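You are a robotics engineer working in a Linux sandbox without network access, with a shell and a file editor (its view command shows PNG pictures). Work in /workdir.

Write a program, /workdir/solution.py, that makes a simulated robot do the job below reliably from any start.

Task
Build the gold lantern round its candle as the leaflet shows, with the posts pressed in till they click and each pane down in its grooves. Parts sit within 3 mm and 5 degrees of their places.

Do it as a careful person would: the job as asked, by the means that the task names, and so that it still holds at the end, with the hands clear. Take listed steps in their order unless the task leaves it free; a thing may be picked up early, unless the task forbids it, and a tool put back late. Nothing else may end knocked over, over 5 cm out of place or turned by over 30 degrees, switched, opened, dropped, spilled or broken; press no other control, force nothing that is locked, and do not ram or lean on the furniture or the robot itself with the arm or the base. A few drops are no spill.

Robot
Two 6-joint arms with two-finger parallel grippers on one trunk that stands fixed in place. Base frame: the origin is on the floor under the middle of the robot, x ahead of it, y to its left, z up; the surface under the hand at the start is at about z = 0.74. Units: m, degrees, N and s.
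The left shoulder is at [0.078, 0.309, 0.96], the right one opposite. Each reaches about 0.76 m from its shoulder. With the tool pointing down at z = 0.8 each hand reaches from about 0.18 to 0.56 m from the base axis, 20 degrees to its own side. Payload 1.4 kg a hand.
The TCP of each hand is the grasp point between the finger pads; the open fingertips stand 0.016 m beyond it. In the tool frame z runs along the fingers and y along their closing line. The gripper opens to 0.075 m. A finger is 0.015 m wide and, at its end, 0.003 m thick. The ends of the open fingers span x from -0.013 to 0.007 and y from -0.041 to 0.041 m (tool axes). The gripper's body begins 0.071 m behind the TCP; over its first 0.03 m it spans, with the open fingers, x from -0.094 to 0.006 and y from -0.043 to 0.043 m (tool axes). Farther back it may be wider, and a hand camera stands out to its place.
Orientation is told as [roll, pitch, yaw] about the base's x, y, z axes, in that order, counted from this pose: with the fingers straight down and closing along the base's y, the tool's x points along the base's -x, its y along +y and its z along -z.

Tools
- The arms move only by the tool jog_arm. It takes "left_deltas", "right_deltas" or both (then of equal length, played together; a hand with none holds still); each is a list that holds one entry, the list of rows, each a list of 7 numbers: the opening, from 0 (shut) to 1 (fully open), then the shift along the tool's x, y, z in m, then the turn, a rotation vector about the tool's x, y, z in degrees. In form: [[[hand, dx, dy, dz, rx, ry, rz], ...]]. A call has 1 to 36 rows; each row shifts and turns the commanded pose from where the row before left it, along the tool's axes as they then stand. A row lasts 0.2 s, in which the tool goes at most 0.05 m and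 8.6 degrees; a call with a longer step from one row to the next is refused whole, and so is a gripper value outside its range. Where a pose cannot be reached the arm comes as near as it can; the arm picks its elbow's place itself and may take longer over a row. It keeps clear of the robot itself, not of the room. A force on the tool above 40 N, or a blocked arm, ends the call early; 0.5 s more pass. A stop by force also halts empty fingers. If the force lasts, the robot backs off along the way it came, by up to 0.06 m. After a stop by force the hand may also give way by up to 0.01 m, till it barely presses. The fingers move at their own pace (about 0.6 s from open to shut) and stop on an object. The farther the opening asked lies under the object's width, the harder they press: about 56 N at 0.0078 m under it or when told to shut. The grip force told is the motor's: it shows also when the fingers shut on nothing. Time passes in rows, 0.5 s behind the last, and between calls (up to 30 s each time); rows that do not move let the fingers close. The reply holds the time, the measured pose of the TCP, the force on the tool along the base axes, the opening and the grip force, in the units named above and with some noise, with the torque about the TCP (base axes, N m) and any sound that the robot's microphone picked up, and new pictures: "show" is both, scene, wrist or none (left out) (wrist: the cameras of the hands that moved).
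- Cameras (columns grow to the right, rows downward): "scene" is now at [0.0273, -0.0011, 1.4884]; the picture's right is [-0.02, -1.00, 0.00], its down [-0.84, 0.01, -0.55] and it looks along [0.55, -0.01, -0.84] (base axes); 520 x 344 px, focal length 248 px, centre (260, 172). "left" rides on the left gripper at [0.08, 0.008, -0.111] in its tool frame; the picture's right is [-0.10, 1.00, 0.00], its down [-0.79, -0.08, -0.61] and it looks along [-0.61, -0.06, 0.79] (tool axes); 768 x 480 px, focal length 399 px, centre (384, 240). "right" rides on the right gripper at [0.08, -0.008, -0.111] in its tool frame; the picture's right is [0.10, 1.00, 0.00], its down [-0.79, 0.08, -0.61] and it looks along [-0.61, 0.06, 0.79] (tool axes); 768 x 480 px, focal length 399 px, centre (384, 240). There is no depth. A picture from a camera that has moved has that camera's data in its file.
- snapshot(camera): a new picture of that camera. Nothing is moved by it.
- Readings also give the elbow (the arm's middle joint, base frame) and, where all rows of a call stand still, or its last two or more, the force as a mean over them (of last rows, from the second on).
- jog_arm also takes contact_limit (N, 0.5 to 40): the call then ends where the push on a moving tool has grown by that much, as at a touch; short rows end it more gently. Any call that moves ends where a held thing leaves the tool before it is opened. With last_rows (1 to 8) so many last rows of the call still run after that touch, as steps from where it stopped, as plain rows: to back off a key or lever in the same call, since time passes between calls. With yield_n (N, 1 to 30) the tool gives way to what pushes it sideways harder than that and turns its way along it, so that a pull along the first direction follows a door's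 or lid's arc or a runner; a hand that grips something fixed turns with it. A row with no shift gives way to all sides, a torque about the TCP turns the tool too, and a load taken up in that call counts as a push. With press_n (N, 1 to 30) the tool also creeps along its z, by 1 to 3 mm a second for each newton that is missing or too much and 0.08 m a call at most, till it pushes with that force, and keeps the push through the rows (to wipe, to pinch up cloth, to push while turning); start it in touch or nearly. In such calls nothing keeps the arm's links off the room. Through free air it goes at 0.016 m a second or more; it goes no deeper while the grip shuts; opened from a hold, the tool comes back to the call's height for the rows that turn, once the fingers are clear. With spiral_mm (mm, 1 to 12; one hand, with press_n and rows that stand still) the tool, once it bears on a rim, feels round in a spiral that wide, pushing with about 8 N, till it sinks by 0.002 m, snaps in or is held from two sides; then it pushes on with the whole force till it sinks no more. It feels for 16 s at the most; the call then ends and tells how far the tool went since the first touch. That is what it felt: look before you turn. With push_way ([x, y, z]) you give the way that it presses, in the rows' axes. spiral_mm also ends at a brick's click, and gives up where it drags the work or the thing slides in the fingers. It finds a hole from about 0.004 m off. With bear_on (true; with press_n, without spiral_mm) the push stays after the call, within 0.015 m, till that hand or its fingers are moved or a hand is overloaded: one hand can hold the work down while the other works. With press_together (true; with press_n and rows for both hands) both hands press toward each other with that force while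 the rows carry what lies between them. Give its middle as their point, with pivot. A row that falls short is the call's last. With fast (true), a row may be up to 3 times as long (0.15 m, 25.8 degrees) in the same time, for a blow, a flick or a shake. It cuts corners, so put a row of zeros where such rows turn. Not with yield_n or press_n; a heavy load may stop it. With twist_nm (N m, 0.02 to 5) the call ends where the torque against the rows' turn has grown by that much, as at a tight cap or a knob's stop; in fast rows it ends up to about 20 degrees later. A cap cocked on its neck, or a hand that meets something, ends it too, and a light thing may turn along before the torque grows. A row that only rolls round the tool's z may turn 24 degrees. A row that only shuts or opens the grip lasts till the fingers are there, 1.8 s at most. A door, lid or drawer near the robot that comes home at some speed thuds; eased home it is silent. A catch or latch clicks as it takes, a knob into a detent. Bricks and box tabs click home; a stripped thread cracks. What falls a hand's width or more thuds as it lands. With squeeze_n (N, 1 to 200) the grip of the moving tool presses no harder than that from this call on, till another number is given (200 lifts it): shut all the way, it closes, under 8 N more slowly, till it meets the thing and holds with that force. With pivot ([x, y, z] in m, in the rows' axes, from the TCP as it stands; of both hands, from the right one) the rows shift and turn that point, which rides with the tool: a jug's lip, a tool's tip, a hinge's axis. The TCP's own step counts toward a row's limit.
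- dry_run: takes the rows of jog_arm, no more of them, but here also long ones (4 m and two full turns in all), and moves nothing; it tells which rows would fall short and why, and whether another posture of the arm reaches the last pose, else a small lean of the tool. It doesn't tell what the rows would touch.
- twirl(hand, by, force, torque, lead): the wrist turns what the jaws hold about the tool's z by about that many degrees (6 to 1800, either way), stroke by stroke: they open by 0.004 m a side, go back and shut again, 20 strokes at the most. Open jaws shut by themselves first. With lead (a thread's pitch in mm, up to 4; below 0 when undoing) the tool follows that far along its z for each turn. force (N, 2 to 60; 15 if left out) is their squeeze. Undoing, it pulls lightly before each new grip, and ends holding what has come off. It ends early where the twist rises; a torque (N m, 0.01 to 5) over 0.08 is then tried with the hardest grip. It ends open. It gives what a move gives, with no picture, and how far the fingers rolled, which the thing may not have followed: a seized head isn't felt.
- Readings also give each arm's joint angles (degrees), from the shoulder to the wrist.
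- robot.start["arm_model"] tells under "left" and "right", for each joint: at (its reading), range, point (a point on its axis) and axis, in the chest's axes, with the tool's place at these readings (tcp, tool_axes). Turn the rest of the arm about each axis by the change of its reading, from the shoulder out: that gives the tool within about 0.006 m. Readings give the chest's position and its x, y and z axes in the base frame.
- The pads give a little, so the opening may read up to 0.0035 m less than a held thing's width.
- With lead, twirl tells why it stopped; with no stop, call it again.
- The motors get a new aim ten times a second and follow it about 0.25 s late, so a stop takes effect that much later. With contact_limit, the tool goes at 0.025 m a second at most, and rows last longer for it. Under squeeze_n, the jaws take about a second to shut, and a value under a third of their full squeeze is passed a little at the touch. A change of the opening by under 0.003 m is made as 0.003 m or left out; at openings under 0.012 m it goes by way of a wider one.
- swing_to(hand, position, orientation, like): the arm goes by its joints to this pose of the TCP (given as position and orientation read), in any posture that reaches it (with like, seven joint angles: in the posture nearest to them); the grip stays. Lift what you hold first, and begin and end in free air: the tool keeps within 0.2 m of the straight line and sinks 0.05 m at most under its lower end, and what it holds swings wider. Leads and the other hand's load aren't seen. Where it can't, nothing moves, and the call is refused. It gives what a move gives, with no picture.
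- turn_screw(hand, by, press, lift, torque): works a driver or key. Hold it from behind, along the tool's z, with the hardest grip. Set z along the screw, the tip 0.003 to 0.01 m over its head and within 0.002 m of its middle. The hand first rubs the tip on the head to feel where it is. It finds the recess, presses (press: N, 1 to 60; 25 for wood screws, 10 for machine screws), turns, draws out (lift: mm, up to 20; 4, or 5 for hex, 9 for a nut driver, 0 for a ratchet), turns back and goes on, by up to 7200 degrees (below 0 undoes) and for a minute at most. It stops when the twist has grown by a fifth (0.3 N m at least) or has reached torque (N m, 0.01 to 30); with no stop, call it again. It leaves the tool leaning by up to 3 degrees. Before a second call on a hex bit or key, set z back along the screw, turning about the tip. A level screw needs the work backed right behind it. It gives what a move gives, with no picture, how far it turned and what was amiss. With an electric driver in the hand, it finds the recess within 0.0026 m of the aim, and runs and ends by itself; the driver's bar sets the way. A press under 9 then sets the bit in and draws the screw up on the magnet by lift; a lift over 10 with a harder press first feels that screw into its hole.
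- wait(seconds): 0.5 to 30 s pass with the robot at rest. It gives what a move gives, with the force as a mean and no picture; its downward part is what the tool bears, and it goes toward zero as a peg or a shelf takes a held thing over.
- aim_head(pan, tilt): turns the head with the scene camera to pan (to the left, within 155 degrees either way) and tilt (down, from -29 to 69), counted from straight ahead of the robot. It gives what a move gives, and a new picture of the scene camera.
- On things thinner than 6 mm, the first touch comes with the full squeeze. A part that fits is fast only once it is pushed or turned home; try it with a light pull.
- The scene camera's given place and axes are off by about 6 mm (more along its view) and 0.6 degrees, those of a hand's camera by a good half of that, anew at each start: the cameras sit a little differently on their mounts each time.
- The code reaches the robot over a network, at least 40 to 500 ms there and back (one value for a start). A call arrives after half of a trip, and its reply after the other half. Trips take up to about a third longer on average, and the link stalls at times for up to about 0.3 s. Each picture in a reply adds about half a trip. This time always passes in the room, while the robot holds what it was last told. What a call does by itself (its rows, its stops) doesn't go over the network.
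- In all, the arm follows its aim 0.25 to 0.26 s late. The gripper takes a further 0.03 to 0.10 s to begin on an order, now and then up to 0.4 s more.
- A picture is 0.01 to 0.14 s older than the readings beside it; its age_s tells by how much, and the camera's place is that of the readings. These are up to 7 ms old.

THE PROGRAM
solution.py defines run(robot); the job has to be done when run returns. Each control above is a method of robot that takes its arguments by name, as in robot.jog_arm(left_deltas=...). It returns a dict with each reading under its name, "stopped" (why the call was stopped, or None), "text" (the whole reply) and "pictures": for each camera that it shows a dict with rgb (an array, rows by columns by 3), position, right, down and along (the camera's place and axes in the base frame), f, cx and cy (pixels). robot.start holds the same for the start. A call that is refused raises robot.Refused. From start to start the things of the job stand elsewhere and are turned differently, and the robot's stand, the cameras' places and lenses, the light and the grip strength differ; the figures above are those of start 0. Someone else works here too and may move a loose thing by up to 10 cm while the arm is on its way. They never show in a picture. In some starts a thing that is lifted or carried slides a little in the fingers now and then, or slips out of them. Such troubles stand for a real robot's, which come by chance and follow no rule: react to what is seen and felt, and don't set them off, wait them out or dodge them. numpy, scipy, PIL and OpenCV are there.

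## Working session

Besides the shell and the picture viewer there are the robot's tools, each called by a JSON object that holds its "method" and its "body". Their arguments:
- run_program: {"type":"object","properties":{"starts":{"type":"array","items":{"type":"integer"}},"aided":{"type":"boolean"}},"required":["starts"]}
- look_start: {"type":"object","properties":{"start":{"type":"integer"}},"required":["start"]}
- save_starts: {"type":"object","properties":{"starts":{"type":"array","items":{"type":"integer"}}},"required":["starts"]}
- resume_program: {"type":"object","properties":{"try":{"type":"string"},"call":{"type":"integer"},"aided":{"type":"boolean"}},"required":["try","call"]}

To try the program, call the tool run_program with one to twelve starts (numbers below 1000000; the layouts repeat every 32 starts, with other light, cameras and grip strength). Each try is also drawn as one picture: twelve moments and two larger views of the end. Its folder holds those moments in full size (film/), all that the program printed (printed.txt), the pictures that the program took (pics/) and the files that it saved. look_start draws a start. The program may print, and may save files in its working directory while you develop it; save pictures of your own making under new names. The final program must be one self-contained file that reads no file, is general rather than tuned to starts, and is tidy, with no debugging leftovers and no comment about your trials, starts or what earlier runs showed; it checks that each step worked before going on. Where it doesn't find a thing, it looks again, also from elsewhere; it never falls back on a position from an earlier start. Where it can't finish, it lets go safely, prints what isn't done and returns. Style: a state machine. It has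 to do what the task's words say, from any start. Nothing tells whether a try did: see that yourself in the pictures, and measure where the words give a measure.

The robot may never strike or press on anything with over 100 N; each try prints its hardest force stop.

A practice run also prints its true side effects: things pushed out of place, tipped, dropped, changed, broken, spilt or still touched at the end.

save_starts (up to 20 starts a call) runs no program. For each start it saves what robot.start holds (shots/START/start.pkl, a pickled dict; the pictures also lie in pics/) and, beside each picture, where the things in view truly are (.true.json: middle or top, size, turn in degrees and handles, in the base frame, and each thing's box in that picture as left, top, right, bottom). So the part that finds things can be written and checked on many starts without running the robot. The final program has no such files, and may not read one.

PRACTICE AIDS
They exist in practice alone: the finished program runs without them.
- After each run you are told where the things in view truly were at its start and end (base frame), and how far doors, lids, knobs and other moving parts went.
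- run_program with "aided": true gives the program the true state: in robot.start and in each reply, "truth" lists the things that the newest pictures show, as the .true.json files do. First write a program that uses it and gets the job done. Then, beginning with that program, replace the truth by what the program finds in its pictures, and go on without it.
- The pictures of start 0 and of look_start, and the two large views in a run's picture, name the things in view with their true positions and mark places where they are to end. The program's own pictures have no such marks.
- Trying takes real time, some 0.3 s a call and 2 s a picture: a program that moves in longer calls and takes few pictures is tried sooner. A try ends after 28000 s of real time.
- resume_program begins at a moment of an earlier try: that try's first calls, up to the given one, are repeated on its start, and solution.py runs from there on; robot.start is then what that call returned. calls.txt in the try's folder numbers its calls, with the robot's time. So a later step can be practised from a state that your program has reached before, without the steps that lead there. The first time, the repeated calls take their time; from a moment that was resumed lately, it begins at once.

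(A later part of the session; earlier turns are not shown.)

```bash
cd /workdir; cat src/48_bench.py src/52_plan.py
```

```text
# --------------------------------------------------------------------------
# The bench: all things, and keeping track of them
# --------------------------------------------------------------------------
POST_HOLES = [shift(x, 0, 0.02) for x in (-0.09, -0.03, 0.03, 0.09)]
PANE_SLOTS = [shift(0, y, 0.006) for y in (-0.075, -0.025, 0.025, 0.075)]
SLIDING, SWIVELLING = np.array([1, 0, 1, 0, 0.6, 0]), np.array([0.5, 0, 0.5, 0.6, 0.6, 0.6])
SLACK = {"post": SLIDING, "pane": SLIDING, "candle": SLIDING, "roof": SWIVELLING, "base": SWIVELLING}
ALONG_SLOT = np.eye(6)[0]
PERIODS = {"base": 90, "roof": 90, "candle": 1, "post block": 180, "pane block": 180}


class Bench:
    def __init__(self, robot):
        self.robot, self.belief = robot, Belief()
        self.random, self.troubles = np.random.default_rng(1), 0
        self.left, self.right = self.arms = [Arm(robot, self.belief, side) for side in SIDES]
        self.head = Node(self.belief, [3.5, 3.5, 7, 0.5, 0.5, 0.5])
        self.edge, self.first_clue, self.leaflet = None, None, []
        kinds = ["base", "roof", "post block", "pane block", "candle"] + ["post"] * 4 + ["pane"] * 4
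        self.things = [Thing(self.belief, kind) for kind in kinds]
        self.base, self.roof, self.post_block, self.pane_block, self.candle = self.things[:5]
        self.posts, self.panes = self.things[5:9], self.things[9:]
        for post, hole in zip(self.posts, POST_HOLES):
            post.put(self.post_block, hole, doubt(0.3, 0.2, 0.4, 0.8))
        for pane, slot in zip(self.panes, PANE_SLOTS):
            pane.put(self.pane_block, slot, [0.7, 0.4, 0.2, 0.6, 0.2, 0.4])

    def other(self, arm):
        return self.right if arm is self.left else self.left

    def whim(self, shape=None):
        """Random extra costs, so that what has led to trouble is not simply done again."""
        return self.random.uniform(0, 0.2 * min(self.troubles, 4), shape)

    def placed(self):
        return [thing for thing in self.things if thing.placed()]

    def family(self, head):
        """A thing or an arm's load, with all that rides on it."""
        members = [head] if isinstance(head, Thing) else []
        for thing in self.things:
            if thing.parent is head and thing.known:
                members += self.family(thing)
        return members

    def support(self, head, seen, missing):
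        """How many more of a family showed than failed to."""
        return sum((thing in seen) - (thing in missing) for thing in self.family(head))

    def load(self, arm):
        return [moved_balls(inv(arm.pose()) @ thing.pose(), BALLS[thing.kind]) for thing in self.family(arm)]

    def obstacles(self, arm, without=(), other_arm=True):
        """What an arm has to keep clear of. While a thing is lost, an empty hand stays well over the table."""
        things = self.clutter([*without, *self.family(arm)]).things
        obstacles = Obstacles(things, self.other(arm).balls() if other_arm else (), side=arm.side)
        obstacles.floor += 0.115 * (len(self.placed()) < len(self.things) and not self.family(arm))
        return obstacles

    def clutter(self, without):
        """All but some things, as obstacles to what stands on the table."""
        things = [(thing.kind, thing.pose()) for thing in self.placed() if thing not in without]
        return Obstacles(things + self.leaflet + [("platform", PLATFORM)], table=False)

    def on_table(self, rows):
        """Whether sets of balls lie wholly behind the table's near edge."""
        return (rows[..., 0] - rows[..., 3]).min(-1) > self.edge + 0.005

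    def screens(self):
        screens = [(PLATFORM_SHAPE, PLATFORM, 0.005)]
        for arm in self.arms:
            frames = arm.frames(arm.joints())[0]
            screens.append((gripper_shape(arm.side, arm.opening)[0], frames[6], 0.001))
            screens += [(shape, frames[link], 0.0) for link, shape in LIMB_SHAPES.items()]
        return screens

    def scene_view(self, pan=0):
        self.robot.aim_head(pan=pan, tilt=52)
        picture = self.robot.snapshot(camera="scene")["pictures"]["scene"]
        self.head.local = camera_pose(picture)
        return View(picture, self.head, noise=2.0)

    def fit(self, views, things=None):
        return fit_edges(self.belief, views, self.placed() if things is None else things, self.screens)

    def judge(self, views):
        """Fit the belief to views. Gives the things that are seen where they are
        believed to be, and those that should show but do not."""
        def least(thing):
            return 0.42 if thing.parent in self.arms else 0.55

        def poor(fit, share=least):
            return [thing for thing in fit.met if fit.count(thing) >= 25 and fit.share(thing) < share(thing)]

        saved, things = self.belief.save(), self.placed()
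        fit = self.fit(views)
        suspects, missing, astray = poor(fit, lambda thing: 0.55), [], fit.share() < 0.55
        for _ in range(2 if suspects else 0):
            self.belief.restore(saved)
            for thing in suspects:
                thing.loosen(self.stray(thing) * (thing not in missing))
            for arm in self.arms:
                looking = any(view.camera is arm.camera for view in views)
                self.belief.loosen(arm.play, PLAY * 4 * (astray and looking or any(t.parent is arm for t in suspects)))
            fit = self.fit(views, [thing for thing in things if thing not in missing])
            missing += poor(fit)
            if not poor(fit):
                break
        if fit.share() < 0.5:
            self.belief.restore(saved)
            return [], missing
        return [thing for thing in fit.met if fit.count(thing) >= 20 and fit.share(thing) >= least(thing)], missing

    @staticmethod
    def stray(thing):
        """How far a thing may have got from its place and still be fitted."""
        if thing.parent is ROOM:
            return np.maximum(thing.sigma, doubt(7, 0, 0, 5))
        return SLACK[thing.kind] * 7 if isinstance(thing.parent, Arm) else Bench.stray_in(thing.parent)

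    @staticmethod
    def stray_in(holder):
        return ALONG_SLOT * 8 + 0.7 if holder.kind == "pane block" else doubt(1, 3, 1.5, 1.5)

    def look(self, *arms):
        return self.judge([arm.view() for arm in arms])

    def route(self, arm, goal):
        """Commands that take the tool to a true pose, clear of everything; None if there are none."""
        q, obstacles = arm.joints_for(goal), self.obstacles(arm)
        opening = arm.opening if self.family(arm) else max(arm.opening, arm.asked_opening)
        for margin, wary in ((0.025, 0.0), (0.014, 0.0), (0.014, 0.02), (0.007, 0.0), (0.007, 0.01)):
            obstacles.balls = self.other(arm).balls() + [0, 0, 0, wary]
            legs = find_route(arm, q[0], obstacles, opening, self.load(arm), margin, self.random)
            if legs and arm.allowed(paced(arm, legs)):
                return paced(arm, legs)
        return None

    def travel(self, arm, *goals):
        """Go to the first of these poses that there is a way to, and tell which."""
        for number, goal in enumerate(goals):
            aims = joint_room(arm.joints_for(goal)[0]) > (-5 if goal is goals[-1] else 3) and self.route(arm, goal)
            if aims:
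                arm.lead = np.eye(4)
                arm.send(aims)
                if arm.halted or distance(arm.pose(), goal) > 0.03:
                    raise Trouble(f"the {arm.side} arm did not get there: {arm.halted}")
                return number
        raise Trouble(f"the {arm.side} arm has no free way")

    def park(self, arm):
        """Take a hand aside; with a load, back to where it lifted that."""
        s = SIDES[arm.side]
        goal = arm.lifted if self.family(arm) else tool_pose((0.27, 0.40 * s, 1.03), 15 * s, 20)
        if distance(arm.pose(), goal) > 0.03:
            self.travel(arm, goal)

    def pattern(self, thing):
        riders = [rider for rider in self.family(thing)[1:] if rider.kind in ("post", "pane")]
        own = 0.5 if riders else 1.0
        groups = [(colour, weight * own, points) for colour, weight, points in colour_pattern(thing.kind)]
        for rider in riders:
            colour, weight, points = colour_pattern(rider.kind)[0]
            groups.append((colour, weight * 0.5 / len(riders), carry(rider.local, points / 1000) * 1000))
        return groups

    def try_poses(self, thing, views, guesses, needed):
        """Fit a thing to views from each guess (score, parent, pose, doubt, pivot). Keeps the
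        best if its score and the share of its edges that show add up to what is needed."""
        before, trials = (dict(vars(thing)), self.belief.save()), []
        for score, *guess in guesses:
            thing.put(*guess)
            fit = self.fit(views)
            trials.append((score + fit.share(*self.family(thing)), (dict(vars(thing)), self.belief.save())))
            self.belief.restore(before[1])
        merit, (attributes, state) = max([(needed, before)] + trials, key=lambda trial: trial[0])
        vars(thing).update(attributes)
        self.belief.restore(state)
        return merit > needed

    def search(self, thing, view):
        """Look all over the table for a thing that stands upright. Tells whether it was found."""
        family, guesses, period = self.family(thing), [], PERIODS[thing.kind]
        yaws = yaw_of(thing.pose()) + np.arange(-period / 2, period / 2, 6)
        for score, x, y, yaw in colour_search(view, self.pattern(thing), yaws, 6):
            T = standing(x, y, yaw, TABLE)
            if score > 0.45 and self.clutter(family).gaps(moved_balls(T, BALLS[thing.kind])) > -0.012:
                guesses.append((score, ROOM, T, doubt(6, 0.1, 0.05, 4)))
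        return self.try_poses(thing, [view], guesses, 1.45)


# --------------------------------------------------------------------------
# Choosing grips, a place to watch from, and a site for the base
# --------------------------------------------------------------------------
PAD = shift(-0.002, 0, 0.007)
SOCKETS = [spin(90 * k) @ shift(0.048, 0.048, 0.02) for k in range(4)]
GROOVES = [spin(90 * k) @ shift(0, 0.048, 0.02) for k in range(4)]
CANDLE_PLACE, ROOF_PLACE = shift(z=0.02), shift(z=0.132)
POST_HEIGHT = 0.12
LEEWAY = 0.03
JOSTLED = doubt(0.5, 0, 0, 0.5)
WEIGHTS = {"base": 7.0, "roof": 2.3, "candle": 0.7, "post": 0.5, "pane": 0.6}


class Handling:
    """How a kind of thing is held. holds are (cost, tool pose in the thing's frame);
    the thing looks the same after a turn by period. Lengths are in m."""

    def __init__(self, holds, period, width, opening, back, lift, rise, push=0.0):
        self.costs, self.holds = (np.array(column) for column in zip(*holds))
        self.turns = turns(2, np.arange(0, 360, period))
        self.width, self.opening, self.back, self.lift, self.rise = width, opening, back, lift, rise
        self.push = push

    def tools(self, T):
        """Tool poses for each hold and each turn, with the thing at T."""
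        return T @ self.turns @ self.holds[:, None]


def holds(point, yaws, tilts, best_tilt, at=PAD):
    return [(abs(tilt - best_tilt) / 60, tool_pose(point, yaw, tilt) @ inv(at)) for yaw in yaws for tilt in tilts]


HANDLING = {
    "candle": Handling(holds((0, 0, 0.045), [0], range(0, 66, 8), 16), 15, 0.04, 0.075, 0.055, 0.02, 0.025),
    "post": Handling(holds((0, 0, 0.087), [0], range(8, 56, 6), 22), 90, 0.018, 0.042, 0.055, 0.026, 0.026, 36),
    "pane": Handling(holds((0, 0, 0.096), [0], range(-30, 46, 5), 20), 180, 0.004, 0.026, 0.047, 0.028, 0.132),
    "roof": Handling(holds((0, 0, 0.058), range(0, 90, 15), range(0, 46, 9), 18), 90, 0.028, 0.06, 0.045, 0.02, 0.026),
    "base": Handling(holds((0, 0, 0.0225), range(0, 90, 15), range(0, 41, 8), 8, shift(0.004, 0, 0.016)), 90,
                     0.05, 0.075, 0.04, 0.008, 0.008),
}

FALLEN = {
    "candle": Handling(holds((0, 0, 0.04), [0], range(-176, 180, 8), 16), 15, 0.04, 0.075, 0.045, 0.02, 0.025),
    "post": Handling(holds((0, 0, 0.085), [0], range(-176, 180, 8), 22, shift(-0.002, 0, 0.012)),
                     90, 0.018, 0.05, 0.04, 0.026, 0.026),
    "pane": Handling(holds((0, 0, 0.098), [0], range(-60, 61, 10), 10), 180, 0.004, 0.04, 0.04, 0.028, 0.132),
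}
LYING = {"candle": pose(rot(Y * 90), (-0.03, 0, 0.02)), "post": pose(rot(Y * 90), (-0.055, 0, 0.009)),
         "pane": pose(rot(X * 90), (0, 0.058, 0.002))}


def handling_of(thing):
    if isinstance(thing.parent, Arm):
        return thing.parent.handling
    return FALLEN.get(thing.kind, HANDLING[thing.kind]) if lean_of(thing.pose()) > 15 else HANDLING[thing.kind]


def lift_of(thing):
    """How far a thing has to be lifted to come free."""
    handling = handling_of(thing)
    return handling.rise if getattr(thing.parent, "kind", None) == "base" else handling.lift


def ease(arm, handling, T, obstacles, lift, push=0.0):
    """For each hold and turn, from 1 down to 0 or less: how well the arm reaches a thing
    at T, pushes it down, lifts it and backs off from it, clear of the obstacles."""
    tools = handling.tools(T)
    flat = tools.reshape(-1, 4, 4)
    phases = np.stack([flat, flat @ shift(z=-handling.back), shift(z=lift) @ flat], 1)
    quality = np.full(len(flat), -1.0)
    near = joint_room(joint_angles(arm.side, flat)) > -7
    if near.any():
        q = arm.joints_for(phases[near].reshape(-1, 4, 4))
        gaps = obstacles.gaps(arm_balls(arm.frames(q), handling.opening))
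        quality[near] = np.minimum((joint_room(q) - 1) / 20, (gaps - 0.002) / 0.012).reshape(-1, 3).min(1)
        if push:
            q = arm.bent(q[::3], -Z * push)
            gaps = Obstacles([("platform", PLATFORM)], table=False, side=arm.side).gaps(arm_balls(arm_frames(arm.side, q), handling.width))
            quality[near] = np.minimum(quality[near], np.minimum(joint_room(q) / 8, gaps / 0.015))
    return np.minimum(quality, 1).reshape(tools.shape[:2])


def strain(quality):
    return np.where(quality > 0, (1 - quality) ** 2 * 2, np.inf)


def best_grip(bench, thing, goal, arms):
    """The cheapest way to take a thing to a goal: (cost, arm, tool pose in the thing's frame)."""
    handling, options = handling_of(thing), []
    for arm in arms:
        here, there = (bench.obstacles(arm, without, other_arm=False) for without in ([thing], bench.family(thing)))
        take = strain(ease(arm, handling, thing.pose(), here, lift_of(thing)))
        leave = strain(ease(arm, handling, goal, there, handling.rise, handling.push)).min(1)
        costs = take + (leave + handling.costs)[:, None] + bench.whim(take.shape)
        hold, turn = np.unravel_index(costs.argmin(), costs.shape)
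        options.append((costs[hold, turn], arm, handling.turns[turn] @ handling.holds[hold]))
    return min(options, key=lambda option: option[0])


def best_turn(bench, arm, thing, goal, handling):
    """Of the poses at the goal that look alike, the easiest for a held thing, and its cost."""
    held = Handling([(0, inv(thing.pose()) @ arm.pose())], 360 / len(handling.turns), handling.width,
                    handling.opening, handling.back, handling.lift, handling.rise, handling.push)
    costs = strain(ease(arm, held, goal, bench.obstacles(arm, other_arm=False), held.rise, held.push) * 0.9 + 0.1)[0]
    costs = costs + 0.1 * distance(held.tools(goal)[0], arm.pose())
    return held.turns[costs.argmin()], costs.min()


def best_views(bench, arm, target, points, across=None, busy=None):
    """A few tool poses from which the arm's camera sees points round a target well, if
    possible at right angles to a direction. busy gives tool poses and the load of
    the other arm, the first of them as it will stand for the picture."""
    obstacles, other = bench.obstacles(arm, other_arm=busy is None), bench.other(arm)
    screens = [(thing.shape, thing.pose(), -0.001) for thing in bench.placed() if thing.parent is not other]
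    screens.append((PLATFORM_SHAPE, PLATFORM, 0.0))
    frames = other.frames(other.joints() if busy is None else other.joints_for(busy[0]))
    if busy is not None:
        obstacles.balls = shunned(arm_balls(frames, 0.045, busy[1]))
    screens += [(shape, frames[0, link], 0.0) for link, shape in LIMB_SHAPES.items()]
    screens.append((gripper_shape(other.side, other.opening)[0], frames[0, 6], 0.0))
    tools, merits = [], []
    for yaw, slope, span in itertools.product(range(-180, 180, 15), (16, 26, 37, 49, 62), (0.23, 0.28, 0.34, 0.42)):
        way = -tool_pose((0, 0, 0), yaw, 90 - slope)[:3, 2]
        T = tool_pose((0, 0, 0), yaw, 62 - slope)
        T[:3, 3] = target + way * span - T[:3, :3] @ arm.camera.local[:3, 3]
        tools.append(T)
        merits.append((1.15 - (0 if across is None else (way @ across) ** 2)) * np.cos(np.radians(slope - 20)) / span)
    tools, merits = np.array(tools), np.array(merits) / (1 + bench.whim(len(merits)))
    near = joint_room(joint_angles(arm.side, tools)) > 8
    tools, merits = tools[near], merits[near]
    q = arm.joints_for(tools)
    rows = arm_balls(arm.frames(q), FULL_OPENING)
    inside = (np.abs(rows[..., :2]) + rows[..., 3:] < np.maximum((0.55, 0.56), np.abs(target[:2]))).all((1, 2))
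    free = inside & (joint_room(q) > 4) & (outreach(arm.frames(q)) > 0.1) & (obstacles.gaps(rows) > 0.018)
    own, best = gripper_shape(arm.side, FULL_OPENING)[0], [(0.0, None)] * 4
    for merit, T in sorted(zip(merits[free], tools[free]), key=lambda pair: -pair[0]):
        if merit <= best[-1][0]:
            break
        camera = T @ arm.camera.local
        seen = carry(inv(camera), points)
        shown = (np.abs(seen[:, :2]) < seen[:, 2:] * (0.9, 0.57)).all(1)
        shown &= ~hidden_by(screens + [(own, T, 0.003)], camera[:3, 3], points)
        merit *= shown.mean() ** 2 * (1 - 0.3 * min(1, float(distance(T, arm.pose())) / 0.3))
        best = sorted(best + [(merit, T)], key=lambda pair: -pair[0])[:4]
    return [T for merit, T in best if merit > 0]


def site_cost(bench, site, movable):
    """How hard it would be to build on a base at this site; infinite if it cannot be done."""
    lantern = [("post", site @ socket) for socket in SOCKETS]
    cost = 0.0
    for arm, parts, places in ((bench.left, bench.posts, SOCKETS), (bench.right, bench.panes, GROOVES),
                               (bench.left, [bench.roof], [ROOF_PLACE])):
        handling, worst = HANDLING[parts[0].kind], 0.0
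        obstacles = bench.obstacles(arm, movable + parts[:1] * (len(parts) == 1), other_arm=False)
        leave = [strain(ease(arm, handling, site @ place, obstacles, handling.rise, handling.push)).min(1)
                 for place in places]
        for part in (part for part in parts if part.placed() and part.parent is not bench.base):
            around = bench.obstacles(arm, movable + parts, other_arm=False)
            take = strain(ease(arm, handling, part.pose(), around, handling.lift)).min(1)
            if take.min() == np.inf:
                take = handling.costs
            else:
                around.things += lantern
                take = strain(ease(arm, handling, part.pose(), around, handling.lift)).min(1)
            worst = max(worst, *[(take + place + handling.costs).min() for place in leave])
        cost += worst
    return cost


def best_site(bench, movable):
    """Where the base should stand, and the cost. Things in movable are not in the way."""
    here = standing(*bench.base.point()[:2], yaw_of(bench.base.pose()), TABLE)
    sites = np.array([standing(x, y, yaw, TABLE) for x, y, yaw in
                      lattice(np.arange(0.28, 0.45, 0.02), np.arange(-0.21, 0.1, 0.02), (-12, 3, 18))])
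    sites = sites[bench.on_table(moved_balls(sites, BALLS["base"]))]
    gaps = bench.clutter(movable).gaps(moved_balls(sites, BALLS["base"]))
    guesses = np.linalg.norm(sites[:, :2, 3] - (0.33, -0.06), axis=1) * 4 + np.abs(sites[:, 1, 0] - 0.05) * 0.5
    guesses += np.where(gaps > 0.015, ramp(gaps, 0.05, 0.015) * 0.5, np.inf)
    best = (site_cost(bench, here, movable) - 0.2 + norm(here[:2, 3] - (0.33, -0.06)) * 4, here)
    for _ in range(12):
        k = guesses.argmin()
        if guesses[k] < best[0]:
            best = min(best, (guesses[k] + site_cost(bench, sites[k], movable), sites[k]), key=lambda pair: pair[0])
        guesses[distance(sites, sites[k]) < 0.03] = np.inf
    return best


def best_drag(bench, arm, handle, way):
    """The cost and the grip for sliding a block this way by a part that stands in it."""
    block, handling = handle.parent, HANDLING[handle.kind]
    costs = handling.costs[:, None]
    for block.local in (pose(t=way) @ block.local, block.local):
        costs = costs + strain(ease(arm, handling, handle.pose(), bench.obstacles(arm, [handle], other_arm=False), 0))
    hold, turn = np.unravel_index(costs.argmin(), costs.shape)
    return costs.min(), handling.turns[turn] @ handling.holds[hold]


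def best_draw(bench, arm, parts, goal):
    """How to draw a block nearer so that all its parts come in reach: the cost, the part
    to hold it by, and the shift. The block has to go most of the way back."""
    handle = min(parts, key=lambda part: norm(part.point()[:2] - arm_foot(arm.side)[:2]))
    block, options = handle.parent, [(np.inf, None, None)]
    home, start, others = block.local, block.pose(), bench.clutter(bench.family(block))
    inward = bearing(arm_foot(arm.side) - block.point())
    for turn, length in itertools.product(range(-45, 46, 15), np.arange(LEEWAY, 0.2, 0.025)):
        way = heading(inward + turn) * length
        swept = moved_balls(np.array([pose(t=way * part) @ start for part in np.linspace(0, 1, 8)]), BALLS[block.kind])
        gaps, slip = others.gaps(swept), abs(way @ start[:3, 0]) * (handle.kind == "pane")
        if gaps.min() > min(0.012, gaps[0] - 0.001) and bench.on_table(swept[-1]) and slip < 0.04:
            cost = best_drag(bench, arm, handle, way)[0] / 2 + 3 * length + 25 * slip + abs(turn) / 200
            block.local = pose(t=way) @ home
            cost += max(best_grip(bench, part, goal, [arm])[0] for part in parts if part is not handle)
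            block.local = pose(t=unit(way) * LEEWAY) @ home
            options.append((cost + min(best_grip(bench, handle, goal, [arm])[0], 4) / 4, handle, way))
            block.local = home
    return min(options, key=lambda option: option[0])


def best_rest(bench, thing, goals, arms):
    """A way to lay a fallen thing down so that it can then be taken to one of the goals:
    (cost, arm, tool pose in the thing's frame, the thing's new pose)."""
    others, now, options = bench.clutter([thing]), thing.local, [(np.inf, None, None, None)]
    for _ in range(400):
        rest = standing(*bench.random.uniform((0.28, -0.25, 0), (0.5, 0.25, 360)), TABLE) @ LYING[thing.kind]
        rows = moved_balls(rest, BALLS[thing.kind])
        if others.gaps(rows) > 0.025 and bench.on_table(rows - [0.03, 0, 0, 0]) and len(options) < 12:
            cost, arm, hold = best_grip(bench, thing, rest, arms)
            if cost < np.inf:
                thing.local = rest @ inv(thing.pose()) @ now
                cost += min(best_grip(bench, thing, goal, arms)[0] for goal in goals) * 2
                thing.local = now
                options += [(cost, arm, hold, rest)] * bool(cost < np.inf)
    return min(options, key=lambda option: option[0])
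```

```bash
cd /workdir; cat src/60_machine.py src/58_hunt.py
```

```text
# --------------------------------------------------------------------------
# The state machine. Each state is a method that returns the next one.
# --------------------------------------------------------------------------
TROUBLES_IN_A_ROW, TROUBLES_IN_ALL, REGRIPS = 10, 40, (4, 7)
DEPTHS = {"post block": 0.013, "pane block": 0.02}


class Builder:
    def __init__(self, robot):
        self.robot, self.bench = robot, Bench(robot)
        self.done, self.sited, self.drawn = [], False, {}

    def run(self, state):
        troubles = 0
        while state:
            try:
                state = state()
            except (Trouble, self.robot.Refused) as trouble:
                print("Trouble:", trouble)
                troubles, self.bench.troubles = troubles + 1, self.bench.troubles + 1
                hopeful = self.bench.troubles < TROUBLES_IN_A_ROW and troubles < TROUBLES_IN_ALL
                state = self.recover if hopeful else self.give_up

    def survey(self):
        """Find what is not where it is believed to be: first with the hands where they are, then with them aside."""
        bench, before = self.bench, self.bench.base.pose()
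        for aside in (False, True)[bench.edge is None:]:
            for arm in bench.arms[:2 * aside]:
                bench.park(arm)
            view = bench.scene_view()
            bench.edge = bench.edge or table_edge(view)
            bench.leaflet = aside and find_leaflet(view) or bench.leaflet
            seen, missing = bench.judge([view]) if bench.placed() else ([], [])
            for thing in bench.things:
                support, loose = bench.support(thing, seen, missing), thing.parent is ROOM
                if loose and thing.misses < 2 and (support > 0 or thing.kind in PERIODS and bench.search(thing, view)):
                    thing.loosen(thing.sigma * thing.misses)
                elif aside and (thing.misses > 1 or loose and support < 0):
                    if (thing not in self.done or thing is bench.candle) and thing.parent not in bench.arms:
                        thing.lose()
        if not bench.first_clue and bench.placed() == bench.things:
            bench.first_clue = Clue(bench, view)
        self.sited &= bool(distance(before, bench.base.pose()) < 0.025)
        for arm in bench.arms:
            bench.look(arm)
        return self.decide

    def decide(self):
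        bench = self.bench
        if not all(thing.known for thing in bench.things):
            return self.find
        if bench.candle.misses > 2:
            raise Trouble("the candle is no longer seen in its place")
        if not self.sited:
            return self.site_base
        for parts, state in (([bench.candle], self.set_candle), (bench.posts, self.set_post),
                             (bench.panes, self.set_pane), ([bench.roof], self.set_roof)):
            if any(part not in self.done for part in parts):
                return state
        return self.inspect

    def find(self):
        """Look for a lost thing from elsewhere."""
        thing = next(thing for thing in self.bench.things if not thing.known)
        hunt(self.bench, thing)
        if thing in self.done and thing.parent is ROOM:
            self.done.remove(thing)
        return self.decide

    def site_base(self):
        bench, base = self.bench, self.bench.base
        cost, site = best_site(bench, bench.family(base))
        if bench.candle.parent is ROOM and base.parent is ROOM:
            if best_site(bench, [base, bench.candle])[0] < cost - 0.3:
                return self.set_candle
        if base.parent is not ROOM or distance(site, base.pose()) > 0.001 and self.choose([base], ROOM, [site]):
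            job = self.fetch([base], ROOM, [site])
            lower_base(job)
            job.let_go()
        self.sited = True
        return self.decide

    def set_candle(self):
        job = self.fetch([self.bench.candle], self.bench.base, [CANDLE_PLACE])
        lower(job, 0.009)
        return self.finish(job)

    def set_post(self):
        job = self.fetch_next(self.bench.posts, SOCKETS, self.bench.left)
        if insert_post(job):
            self.progress(job.thing)
        job.let_go()
        return self.decide

    def set_pane(self):
        job = self.fetch_next(self.bench.panes, GROOVES, self.bench.right)
        slide_pane(job)
        return self.finish(job)

    def set_roof(self):
        job = self.fetch([self.bench.roof], self.bench.base, [ROOF_PLACE])
        lower_roof(job)
        return self.finish(job)

    def inspect(self):
        bench = self.bench
        for arm in bench.arms:
            bench.park(arm)
        seen, missing = bench.judge([bench.scene_view()])
        if bench.roof in missing:
            self.done.remove(bench.roof)
            raise Trouble("the roof is not seen on the lantern")
        print("The lantern is built.")

    def recover(self):
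        """Stop pushing, let go of what is not being carried, and get clear."""
        bench = self.bench
        for arm in bench.arms:
            for thing in bench.family(arm)[:1]:
                if arm.holds(arm.handling.width):
                    thing.loosen(SLACK[thing.kind] * 6 * thing.misses)
                else:
                    print(f"The {thing.kind} has slipped out of the fingers.")
                    thing.lose()
                    arm.weight = 0.0
            arm.relax()
            if not bench.family(arm) and arm.asked_opening == 0:
                arm.grip(arm.opening + 0.02)
            back_off(bench, arm)
        for arm in bench.arms:
            if any(thing.misses > 2 for thing in bench.family(arm)[:1]):
                bench.park(arm)
                self.release(arm)
        return self.survey

    def give_up(self):
        """Put back what is in the hands, take them aside, and tell what is not done."""
        bench = self.bench
        for arm in bench.arms:
            for step in (self.put_back, self.release, bench.park):
                try:
                    step(arm)
                except (Trouble, self.robot.Refused) as trouble:
                    print("Trouble:", trouble)
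        left = [part.kind for part in (bench.candle, *bench.posts, *bench.panes, bench.roof) if part not in self.done]
        print("Not done:", ", ".join(f"{kind} ({left.count(kind)})" for kind in dict.fromkeys(left)) or "the last check")

    def put_back(self, arm):
        for thing in self.bench.family(arm)[:1]:
            job = Carry(self.bench, thing, *arm.source)
            lower(job, DEPTHS.get(getattr(job.onto, "kind", None), 0.0))
            job.let_go()

    def release(self, arm):
        """Lower what is still held onto whatever is under it, and open the fingers."""
        load = self.bench.load(arm)
        if load:
            tools = np.array([shift(z=-k) @ arm.pose() for k in np.arange(0, 0.3, 0.004)])
            gaps = self.bench.obstacles(arm).gaps(arm_balls(arm.frames(arm.joints_for(tools)), arm.opening, load))
            arm.move(tools[np.argmax(gaps < 0.002)])
            arm.weight = 0.0
            self.bench.family(arm)[0].lose()
        if arm.asked_opening == 0:
            arm.grip(arm.opening + 0.02)
            back_off(self.bench, arm)

    def progress(self, part):
        self.done.append(part)
        self.bench.troubles = 0

    def finish(self, job):
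        job.let_go()
        if not job.seated():
            raise Trouble(f"the {job.thing.kind} does not sit in its place")
        self.progress(job.thing)
        return self.decide

    def choose(self, things, onto, places):
        """The easiest of these things to take to the first of these places that any can be taken to:
        (arm, thing, tool pose in its frame, place), or None."""
        arms = [arm for arm in self.bench.arms if not self.bench.family(arm)]
        for place in places if arms else ():
            options = [(*best_grip(self.bench, thing, onto.pose() @ place, arms), thing) for thing in things]
            cost, arm, hold, thing = min(options, key=lambda option: option[0])
            if cost < np.inf:
                return arm, thing, hold, place
        return None

    def fetch(self, things, onto, places):
        """Have one of these things in a hand, so held that it can be set in at one of these places."""
        bench, thing = self.bench, things[0]
        if thing.parent in bench.arms and bench.troubles in REGRIPS:
            self.put_back(thing.parent)
        if thing.parent not in bench.arms:
            choice = self.choose(things, onto, places)
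            if not choice and thing.kind == "pane" and thing.parent is ROOM:
                self.pick_up_flat(thing, onto.pose() @ places[0])
                return self.fetch(things, onto, places)
            if not choice and handling_of(thing) in FALLEN.values():
                self.turn_round(thing, [onto.pose() @ place for place in places])
                choice = self.choose(things, onto, places)
            if not choice:
                raise Trouble(f"no hand can take a {thing.kind} to its place")
            arm, thing, hold, place = choice
            take(bench, arm, thing, hold)
            places = [place] + places
        for place in places:
            job = Carry(bench, thing, onto, place)
            if job.cost < np.inf:
                return job
        self.put_back(thing.parent)
        raise Trouble(f"the {thing.kind} cannot be set in as it was held")

    def turn_round(self, thing, goals):
        """Lay a fallen thing down where it is easier to take."""
        cost, arm, hold, rest = best_rest(self.bench, thing, goals, self.bench.arms)
        if cost < np.inf:
            take(self.bench, arm, thing, hold)
            job = Carry(self.bench, thing, ROOM, rest)
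            lower(job, 0.0)
            job.let_go()

    def pick_up_flat(self, pane, goal):
        for _ in range(8):
            cost, holder, stop, arm, hold, station = best_stop(self.bench, pane, goal)
            if cost == np.inf:
                break
            x, y, z, _, _, yaw = offset(inv(stop @ BEFORE_STOP) @ face_of(pane))
            if max(abs(x) / 14, abs(y) / 14, z / 4, abs(wrap(yaw, 180)) / 14) < 1:
                return tip_up(self.bench, arm, pane, holder, stop, hold)
            slide_flat(self.bench, pane, station)
        raise Trouble("the pane cannot be brought to a stop to be tipped up")

    def fetch_next(self, parts, places, arm):
        """Fetch the next post or pane: one that has strayed, else one from its block. The far places come first."""
        bench, base = self.bench, self.bench.base
        filled = [part.local[:3, 3] for part in parts if part.parent is base]
        places = [place for place in places if all(norm(place[:3, 3] - spot) > 0.01 for spot in filled)]
        places.sort(key=lambda place: bench.whim() / 4 - norm((base.pose() @ place)[:2, 3] - arm_foot(arm.side)[:2]))
        parts = [part for part in parts if part not in self.done]
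        for part in parts:
            if part.parent is base:
                return self.fetch([part], base, [part.local] + places)
            if part.parent in (ROOM, *bench.arms):
                return self.fetch([part], base, places)
        return self.fetch(self.bring_in_reach(parts, base.pose() @ places[0], arm), base, places)

    def bring_in_reach(self, parts, goal, arm):
        """Draw a block nearer if some of its parts are hard to take, and put it back
        for the last part. Gives the parts that may be taken now."""
        bench, block = self.bench, parts[0].parent
        if block not in self.drawn and len(parts) > 1:
            worst = max(best_grip(bench, part, goal, bench.arms)[0] for part in parts)
            cost, handle, way = best_draw(bench, arm, parts, goal) if worst > 1.6 + bench.troubles else [np.inf] * 3
            if cost < worst:
                self.drawn[block] = handle, block.point()
                drag_block(bench, arm, handle, way)
        if block in self.drawn:
            handle, home = self.drawn[block]
            if parts != [handle]:
                return [part for part in parts if part is not handle]
            for leeway in (LEEWAY, LEEWAY, LEEWAY + 0.01):
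                way = (home - block.point()) * [1, 1, 0]
                short = way - unit(way) * leeway
                if norm(way) > leeway + 0.007 and best_drag(bench, arm, handle, short)[0] < np.inf:
                    drag_block(bench, arm, handle, short)
        return parts


def run(robot):
    builder = Builder(robot)
    builder.run(builder.survey)
# --------------------------------------------------------------------------
# Hunting for a thing that is lost, and may have fallen
# --------------------------------------------------------------------------
# A thing's colour, the height of its middle, and points (mm) that fill its outline.
BODIES = {"candle": ("wax", 0.031, np.vstack([round_points(15, z, 8) for z in (4, 22, 40, 58)])),
          "post": ("gold", 0.0535, np.vstack([corners(5, 5, z) for z in range(-8, 120, 14)])),
          "pane": ("trellis", 0.0585, lattice(range(-39, 40, 13), [0], range(4, 117, 18))),
          "roof": ("gold", 0.012, np.vstack([border(57, 57, 8, 20), border(30, 30, 20, 30)])),
          "base": ("gold", 0.01, np.vstack([border(60, 60, 15, 20), border(30, 30, 20, 30)])),
          "post block": ("wood", 0.01, border(110, 23, 15, 18)),
          "pane block": ("wood", 0.013, border(50, 90, 20, 18))}


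class Clue:
    """What a picture tells of lost things: where their colours show without a known
    thing to account for them, and how far each pixel sees."""

    def __init__(self, bench, view):
        camera, maps = view.camera.pose(), colour_maps(view)
        self.view, self.back, self.step = view, inv(camera), view.size[0] // 190
        pixels = np.stack(np.meshgrid(*(np.arange(0, size, self.step) for size in view.size)), -1)
        far = carry(camera, view.rays(pixels.reshape(-1, 2)) * 2)

        def depth(shape, T, margin):
            parts = first_hit(shape.solids, carry(inv(T), camera[:3, 3]), carry(inv(T), far), margin)
            return parts.reshape(pixels.shape[:2]) * 2

        depths = {thing: depth(thing.shape, thing.pose(), 0.003) for thing in bench.placed()}
        self.depth, self.maps = np.min([depth(*screen) for screen in bench.screens()] + list(depths.values()), 0), {}
        for kind, (colour, _, _) in BODIES.items():
            self.maps[kind] = sample(cv2.blur(maps[colour], (self.step, self.step)), pixels) * 1.6 - 0.6
            for thing in depths:
                if thing.kind == kind or colour in ("gold", "wood"):
                    self.maps[kind][(depths[thing] < 2) & (self.maps[kind] > 0.1)] = 0.1

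    def matches(self, kind, points):
        """From 1 down to -0.6, how well points show a kind's colour. What is hidden counts 0."""
        seen = carry(self.back, points)
        cells = np.rint(self.view.pixels(seen) / self.step).astype(int)
        within = np.clip(cells, 0, np.array(self.depth.shape[::-1]) - 1)
        cell, depth = (within[..., 1], within[..., 0]), seen[..., 2]
        return self.maps[kind][cell] * ((cells == within).all(-1) & (depth > 0.03) & (depth < self.depth[cell] + 0.01))


def backing(bench, kind, clues, poses):
    """How much the clues speak for each pose. The colour should show on the thing,
    but not all round it, and it should not have been there all along."""
    body = BODIES[kind][2]
    points = moved_balls(poses, balls((body, 0)))[..., :3]
    halo = points.mean(1)[:, None] + round_points(np.linalg.norm(body - body.mean(0), axis=1).max() + 30, 0, 10) / 1000
    scores = [clue.matches(kind, points).mean(1) - np.maximum(clue.matches(kind, halo), 0).mean(1) for clue in clues]
    old = np.maximum(bench.first_clue.matches(kind, points), 0).mean(1) if bench.first_clue else 0.0
    return (np.mean(scores, 0) - old) * np.sqrt(len(clues))


def likeliest_poses(bench, thing, clues, refuted):
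    """Poses that the clues speak for, the best first. They touch something, keep away
    from refuted points, and rather lie flat and near where the thing was last."""
    middle, random, others = shift(z=BODIES[thing.kind][1]), bench.random, bench.clutter([thing])
    others.floor = TABLE
    upright = shift(z=-BOXES[thing.kind][0][2] / 1000)
    rests = np.array([upright, LYING.get(thing.kind, upright)]) @ middle

    def poses(values):
        """Values are x, y, the height over a flat rest, two leans, the yaw and the rest's number."""
        T = turns(2, values[:, 5]) @ rests[values[:, 6].astype(int)]
        T[:, :3, :3] = Rotation.from_rotvec(values[:, 3:6] * [1, 1, 0], degrees=True).as_matrix() @ T[:, :3, :3]
        T[:, :3, 3] = values[:, :3] + (T[:, 2:3, 3] + TABLE) * Z
        return T @ inv(middle)

    def scores(values):
        T, lean = poses(values), np.hypot(values[:, 3], values[:, 4])
        gaps = others.gaps(moved_balls(T, BALLS[thing.kind]))
        unlikely = ramp(np.abs(gaps), 0.004, 0.03) + ramp(lean, 0, 8) * 0.08 + lean / 600 + np.abs(values[:, 2])
        unlikely += np.linalg.norm(values[:, :2] - thing.point()[:2], axis=1) / 2
        unlikely += (values[:, 0] < bench.edge) | (values[:, 0] > 0.72) | (np.abs(values[:, 1]) > 0.6)
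        for point in refuted:
            unlikely += ramp(np.linalg.norm(values[:, :2] - point[:2], axis=1), 0.07, 0.03) * 0.6
        return backing(bench, thing.kind, clues, T) - unlikely

    values = random.uniform((bench.edge, -0.6, 0, 0, 0, -180, 0), (0.72, 0.6, 0, 0, 0, 180, len(rests)), (16000, 7))
    values[:6000, :2] = thing.point()[:2] + random.normal(size=(6000, 2)) * 0.07
    values[:4000, 2:5] = random.uniform((0, -60, -60), (0.06, 60, 60), (4000, 3))
    values[:800, 2:5] = random.uniform((0, -15, -15), (0.16, 15, 15), (800, 3))
    merits, best = scores(values), np.zeros((12, 7))
    for k in range(len(best)):
        best[k] = values[merits.argmax()]
        merits[np.linalg.norm((values - best[k]) * [1, 1, 1, 0, 0, 0.0005, 1], axis=1) < 0.025] = -np.inf
    for size in np.geomspace(1, 0.08, 20):
        steps = random.normal(size=(len(best), 100, 7)) * size * [0.02, 0.02, 0.015, 15, 15, 30, 0]
        steps *= (random.random(steps.shape) < 0.6) * (np.arange(100) > 0)[:, None]
        merits = scores((best[:, None] + steps).reshape(-1, 7)).reshape(len(best), -1)
        best, merits = best + steps[np.arange(len(best)), merits.argmax(1)], merits.max(1)
    best = best[np.argsort(-merits)]
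    flat = (np.hypot(best[:, 3], best[:, 4]) < 7) & (best[:, 2] < 0.008)
    best[flat, 2:5] = 0
    return poses(best), flat


def free_places(bench, thing):
    """The places made for a thing that no other one is in, as (parent, pose on it)."""
    places = {"candle": [(bench.base, [CANDLE_PLACE])], "roof": [(bench.base, [ROOF_PLACE])],
              "post": [(bench.base, SOCKETS), (bench.post_block, POST_HOLES)],
              "pane": [(bench.base, GROOVES), (bench.pane_block, PANE_SLOTS)]}.get(thing.kind, [])
    return [(parent, place) for parent, spots in places for place in spots if parent.placed() and not any(
        other is not thing and norm(other.local[:3, 3] - place[:3, 3]) < 0.01 for other in bench.family(parent)[1:])]


def pose_guesses(bench, thing, clues, refuted):
    """What to try for a lost thing, as (parent, pose on it, doubt, pivot)."""
    middle, guesses = Z * BODIES[thing.kind][1], []
    for T, flat in list(zip(*likeliest_poses(bench, thing, clues, refuted)))[:4]:
        if thing.kind not in LYING:
            turn = wrap(yaw_of(T) - yaw_of(thing.pose()), PERIODS[thing.kind])
            T = T @ spin(yaw_of(thing.pose()) + turn - yaw_of(T))
        sigma = doubt(4, 0.7, 0.7, 4) if flat else doubt(4, 4, 5, 5)
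        ends = sorted((T, T @ about(middle, pose(rot(Y * 180)))), key=lean_of)
        for end in ends[:1 + (thing.kind in ("candle", "post") and lean_of(T) > 45)]:
            guesses.append((ROOM, end, sigma, pose(end[:3, :3].T, middle)))
    for parent, place in free_places(bench, thing):
        if norm((parent.pose() @ place)[:2, 3] - thing.point()[:2]) < 0.04:
            guesses.append((parent, place, bench.stray_in(parent), np.eye(4)))
    return guesses


def look_over(bench, points):
    """Views of some points: from each free hand, crosswise, and from the head."""
    arms, across = [arm for arm in bench.arms if not bench.family(arm)], None
    for arm in sorted(arms, key=lambda arm: norm(points.mean(0) - arm_foot(arm.side))):
        arm.asked_opening = FULL_OPENING
        with contextlib.suppress(Trouble):
            bench.travel(arm, *best_views(bench, arm, points.mean(0), points, across))
            across = heading(bearing(points.mean(0) - arm.camera.point()))
    views = [bench.scene_view()] + [arm.view() for arm in arms]
    bench.judge(views)
    return views


def hunt(bench, thing):
    """Look for a lost thing all round with the head, then closely at the likeliest places."""
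    clues, refuted = [Clue(bench, bench.scene_view(pan)) for pan in (25, -25)], []
    for attempt in range(6):
        points = carry(likeliest_poses(bench, thing, clues, refuted)[0][0], BODIES[thing.kind][2] / 1000)
        views, guesses = look_over(bench, points + Z * 0.005), []
        clues += [Clue(bench, view) for view in views]
        for parent, local, sigma, pivot in pose_guesses(bench, thing, clues, refuted):
            T = parent.pose() @ local
            score = backing(bench, thing.kind, clues[1 - len(views):], T[None])[0]
            if norm(carry(T, Z * BODIES[thing.kind][1]) - points.mean(0)) < 0.1:
                guesses.append((min(score, 0.5) / 2 + 0.15 * (parent is not ROOM), parent, local, sigma, pivot))
        if bench.try_poses(thing, views, guesses, 0.8):
            thing.misses = 0
            return
        refuted += [points.mean(0)] * (attempt % 2)
    raise Trouble(f"the {thing.kind} is not found")
```

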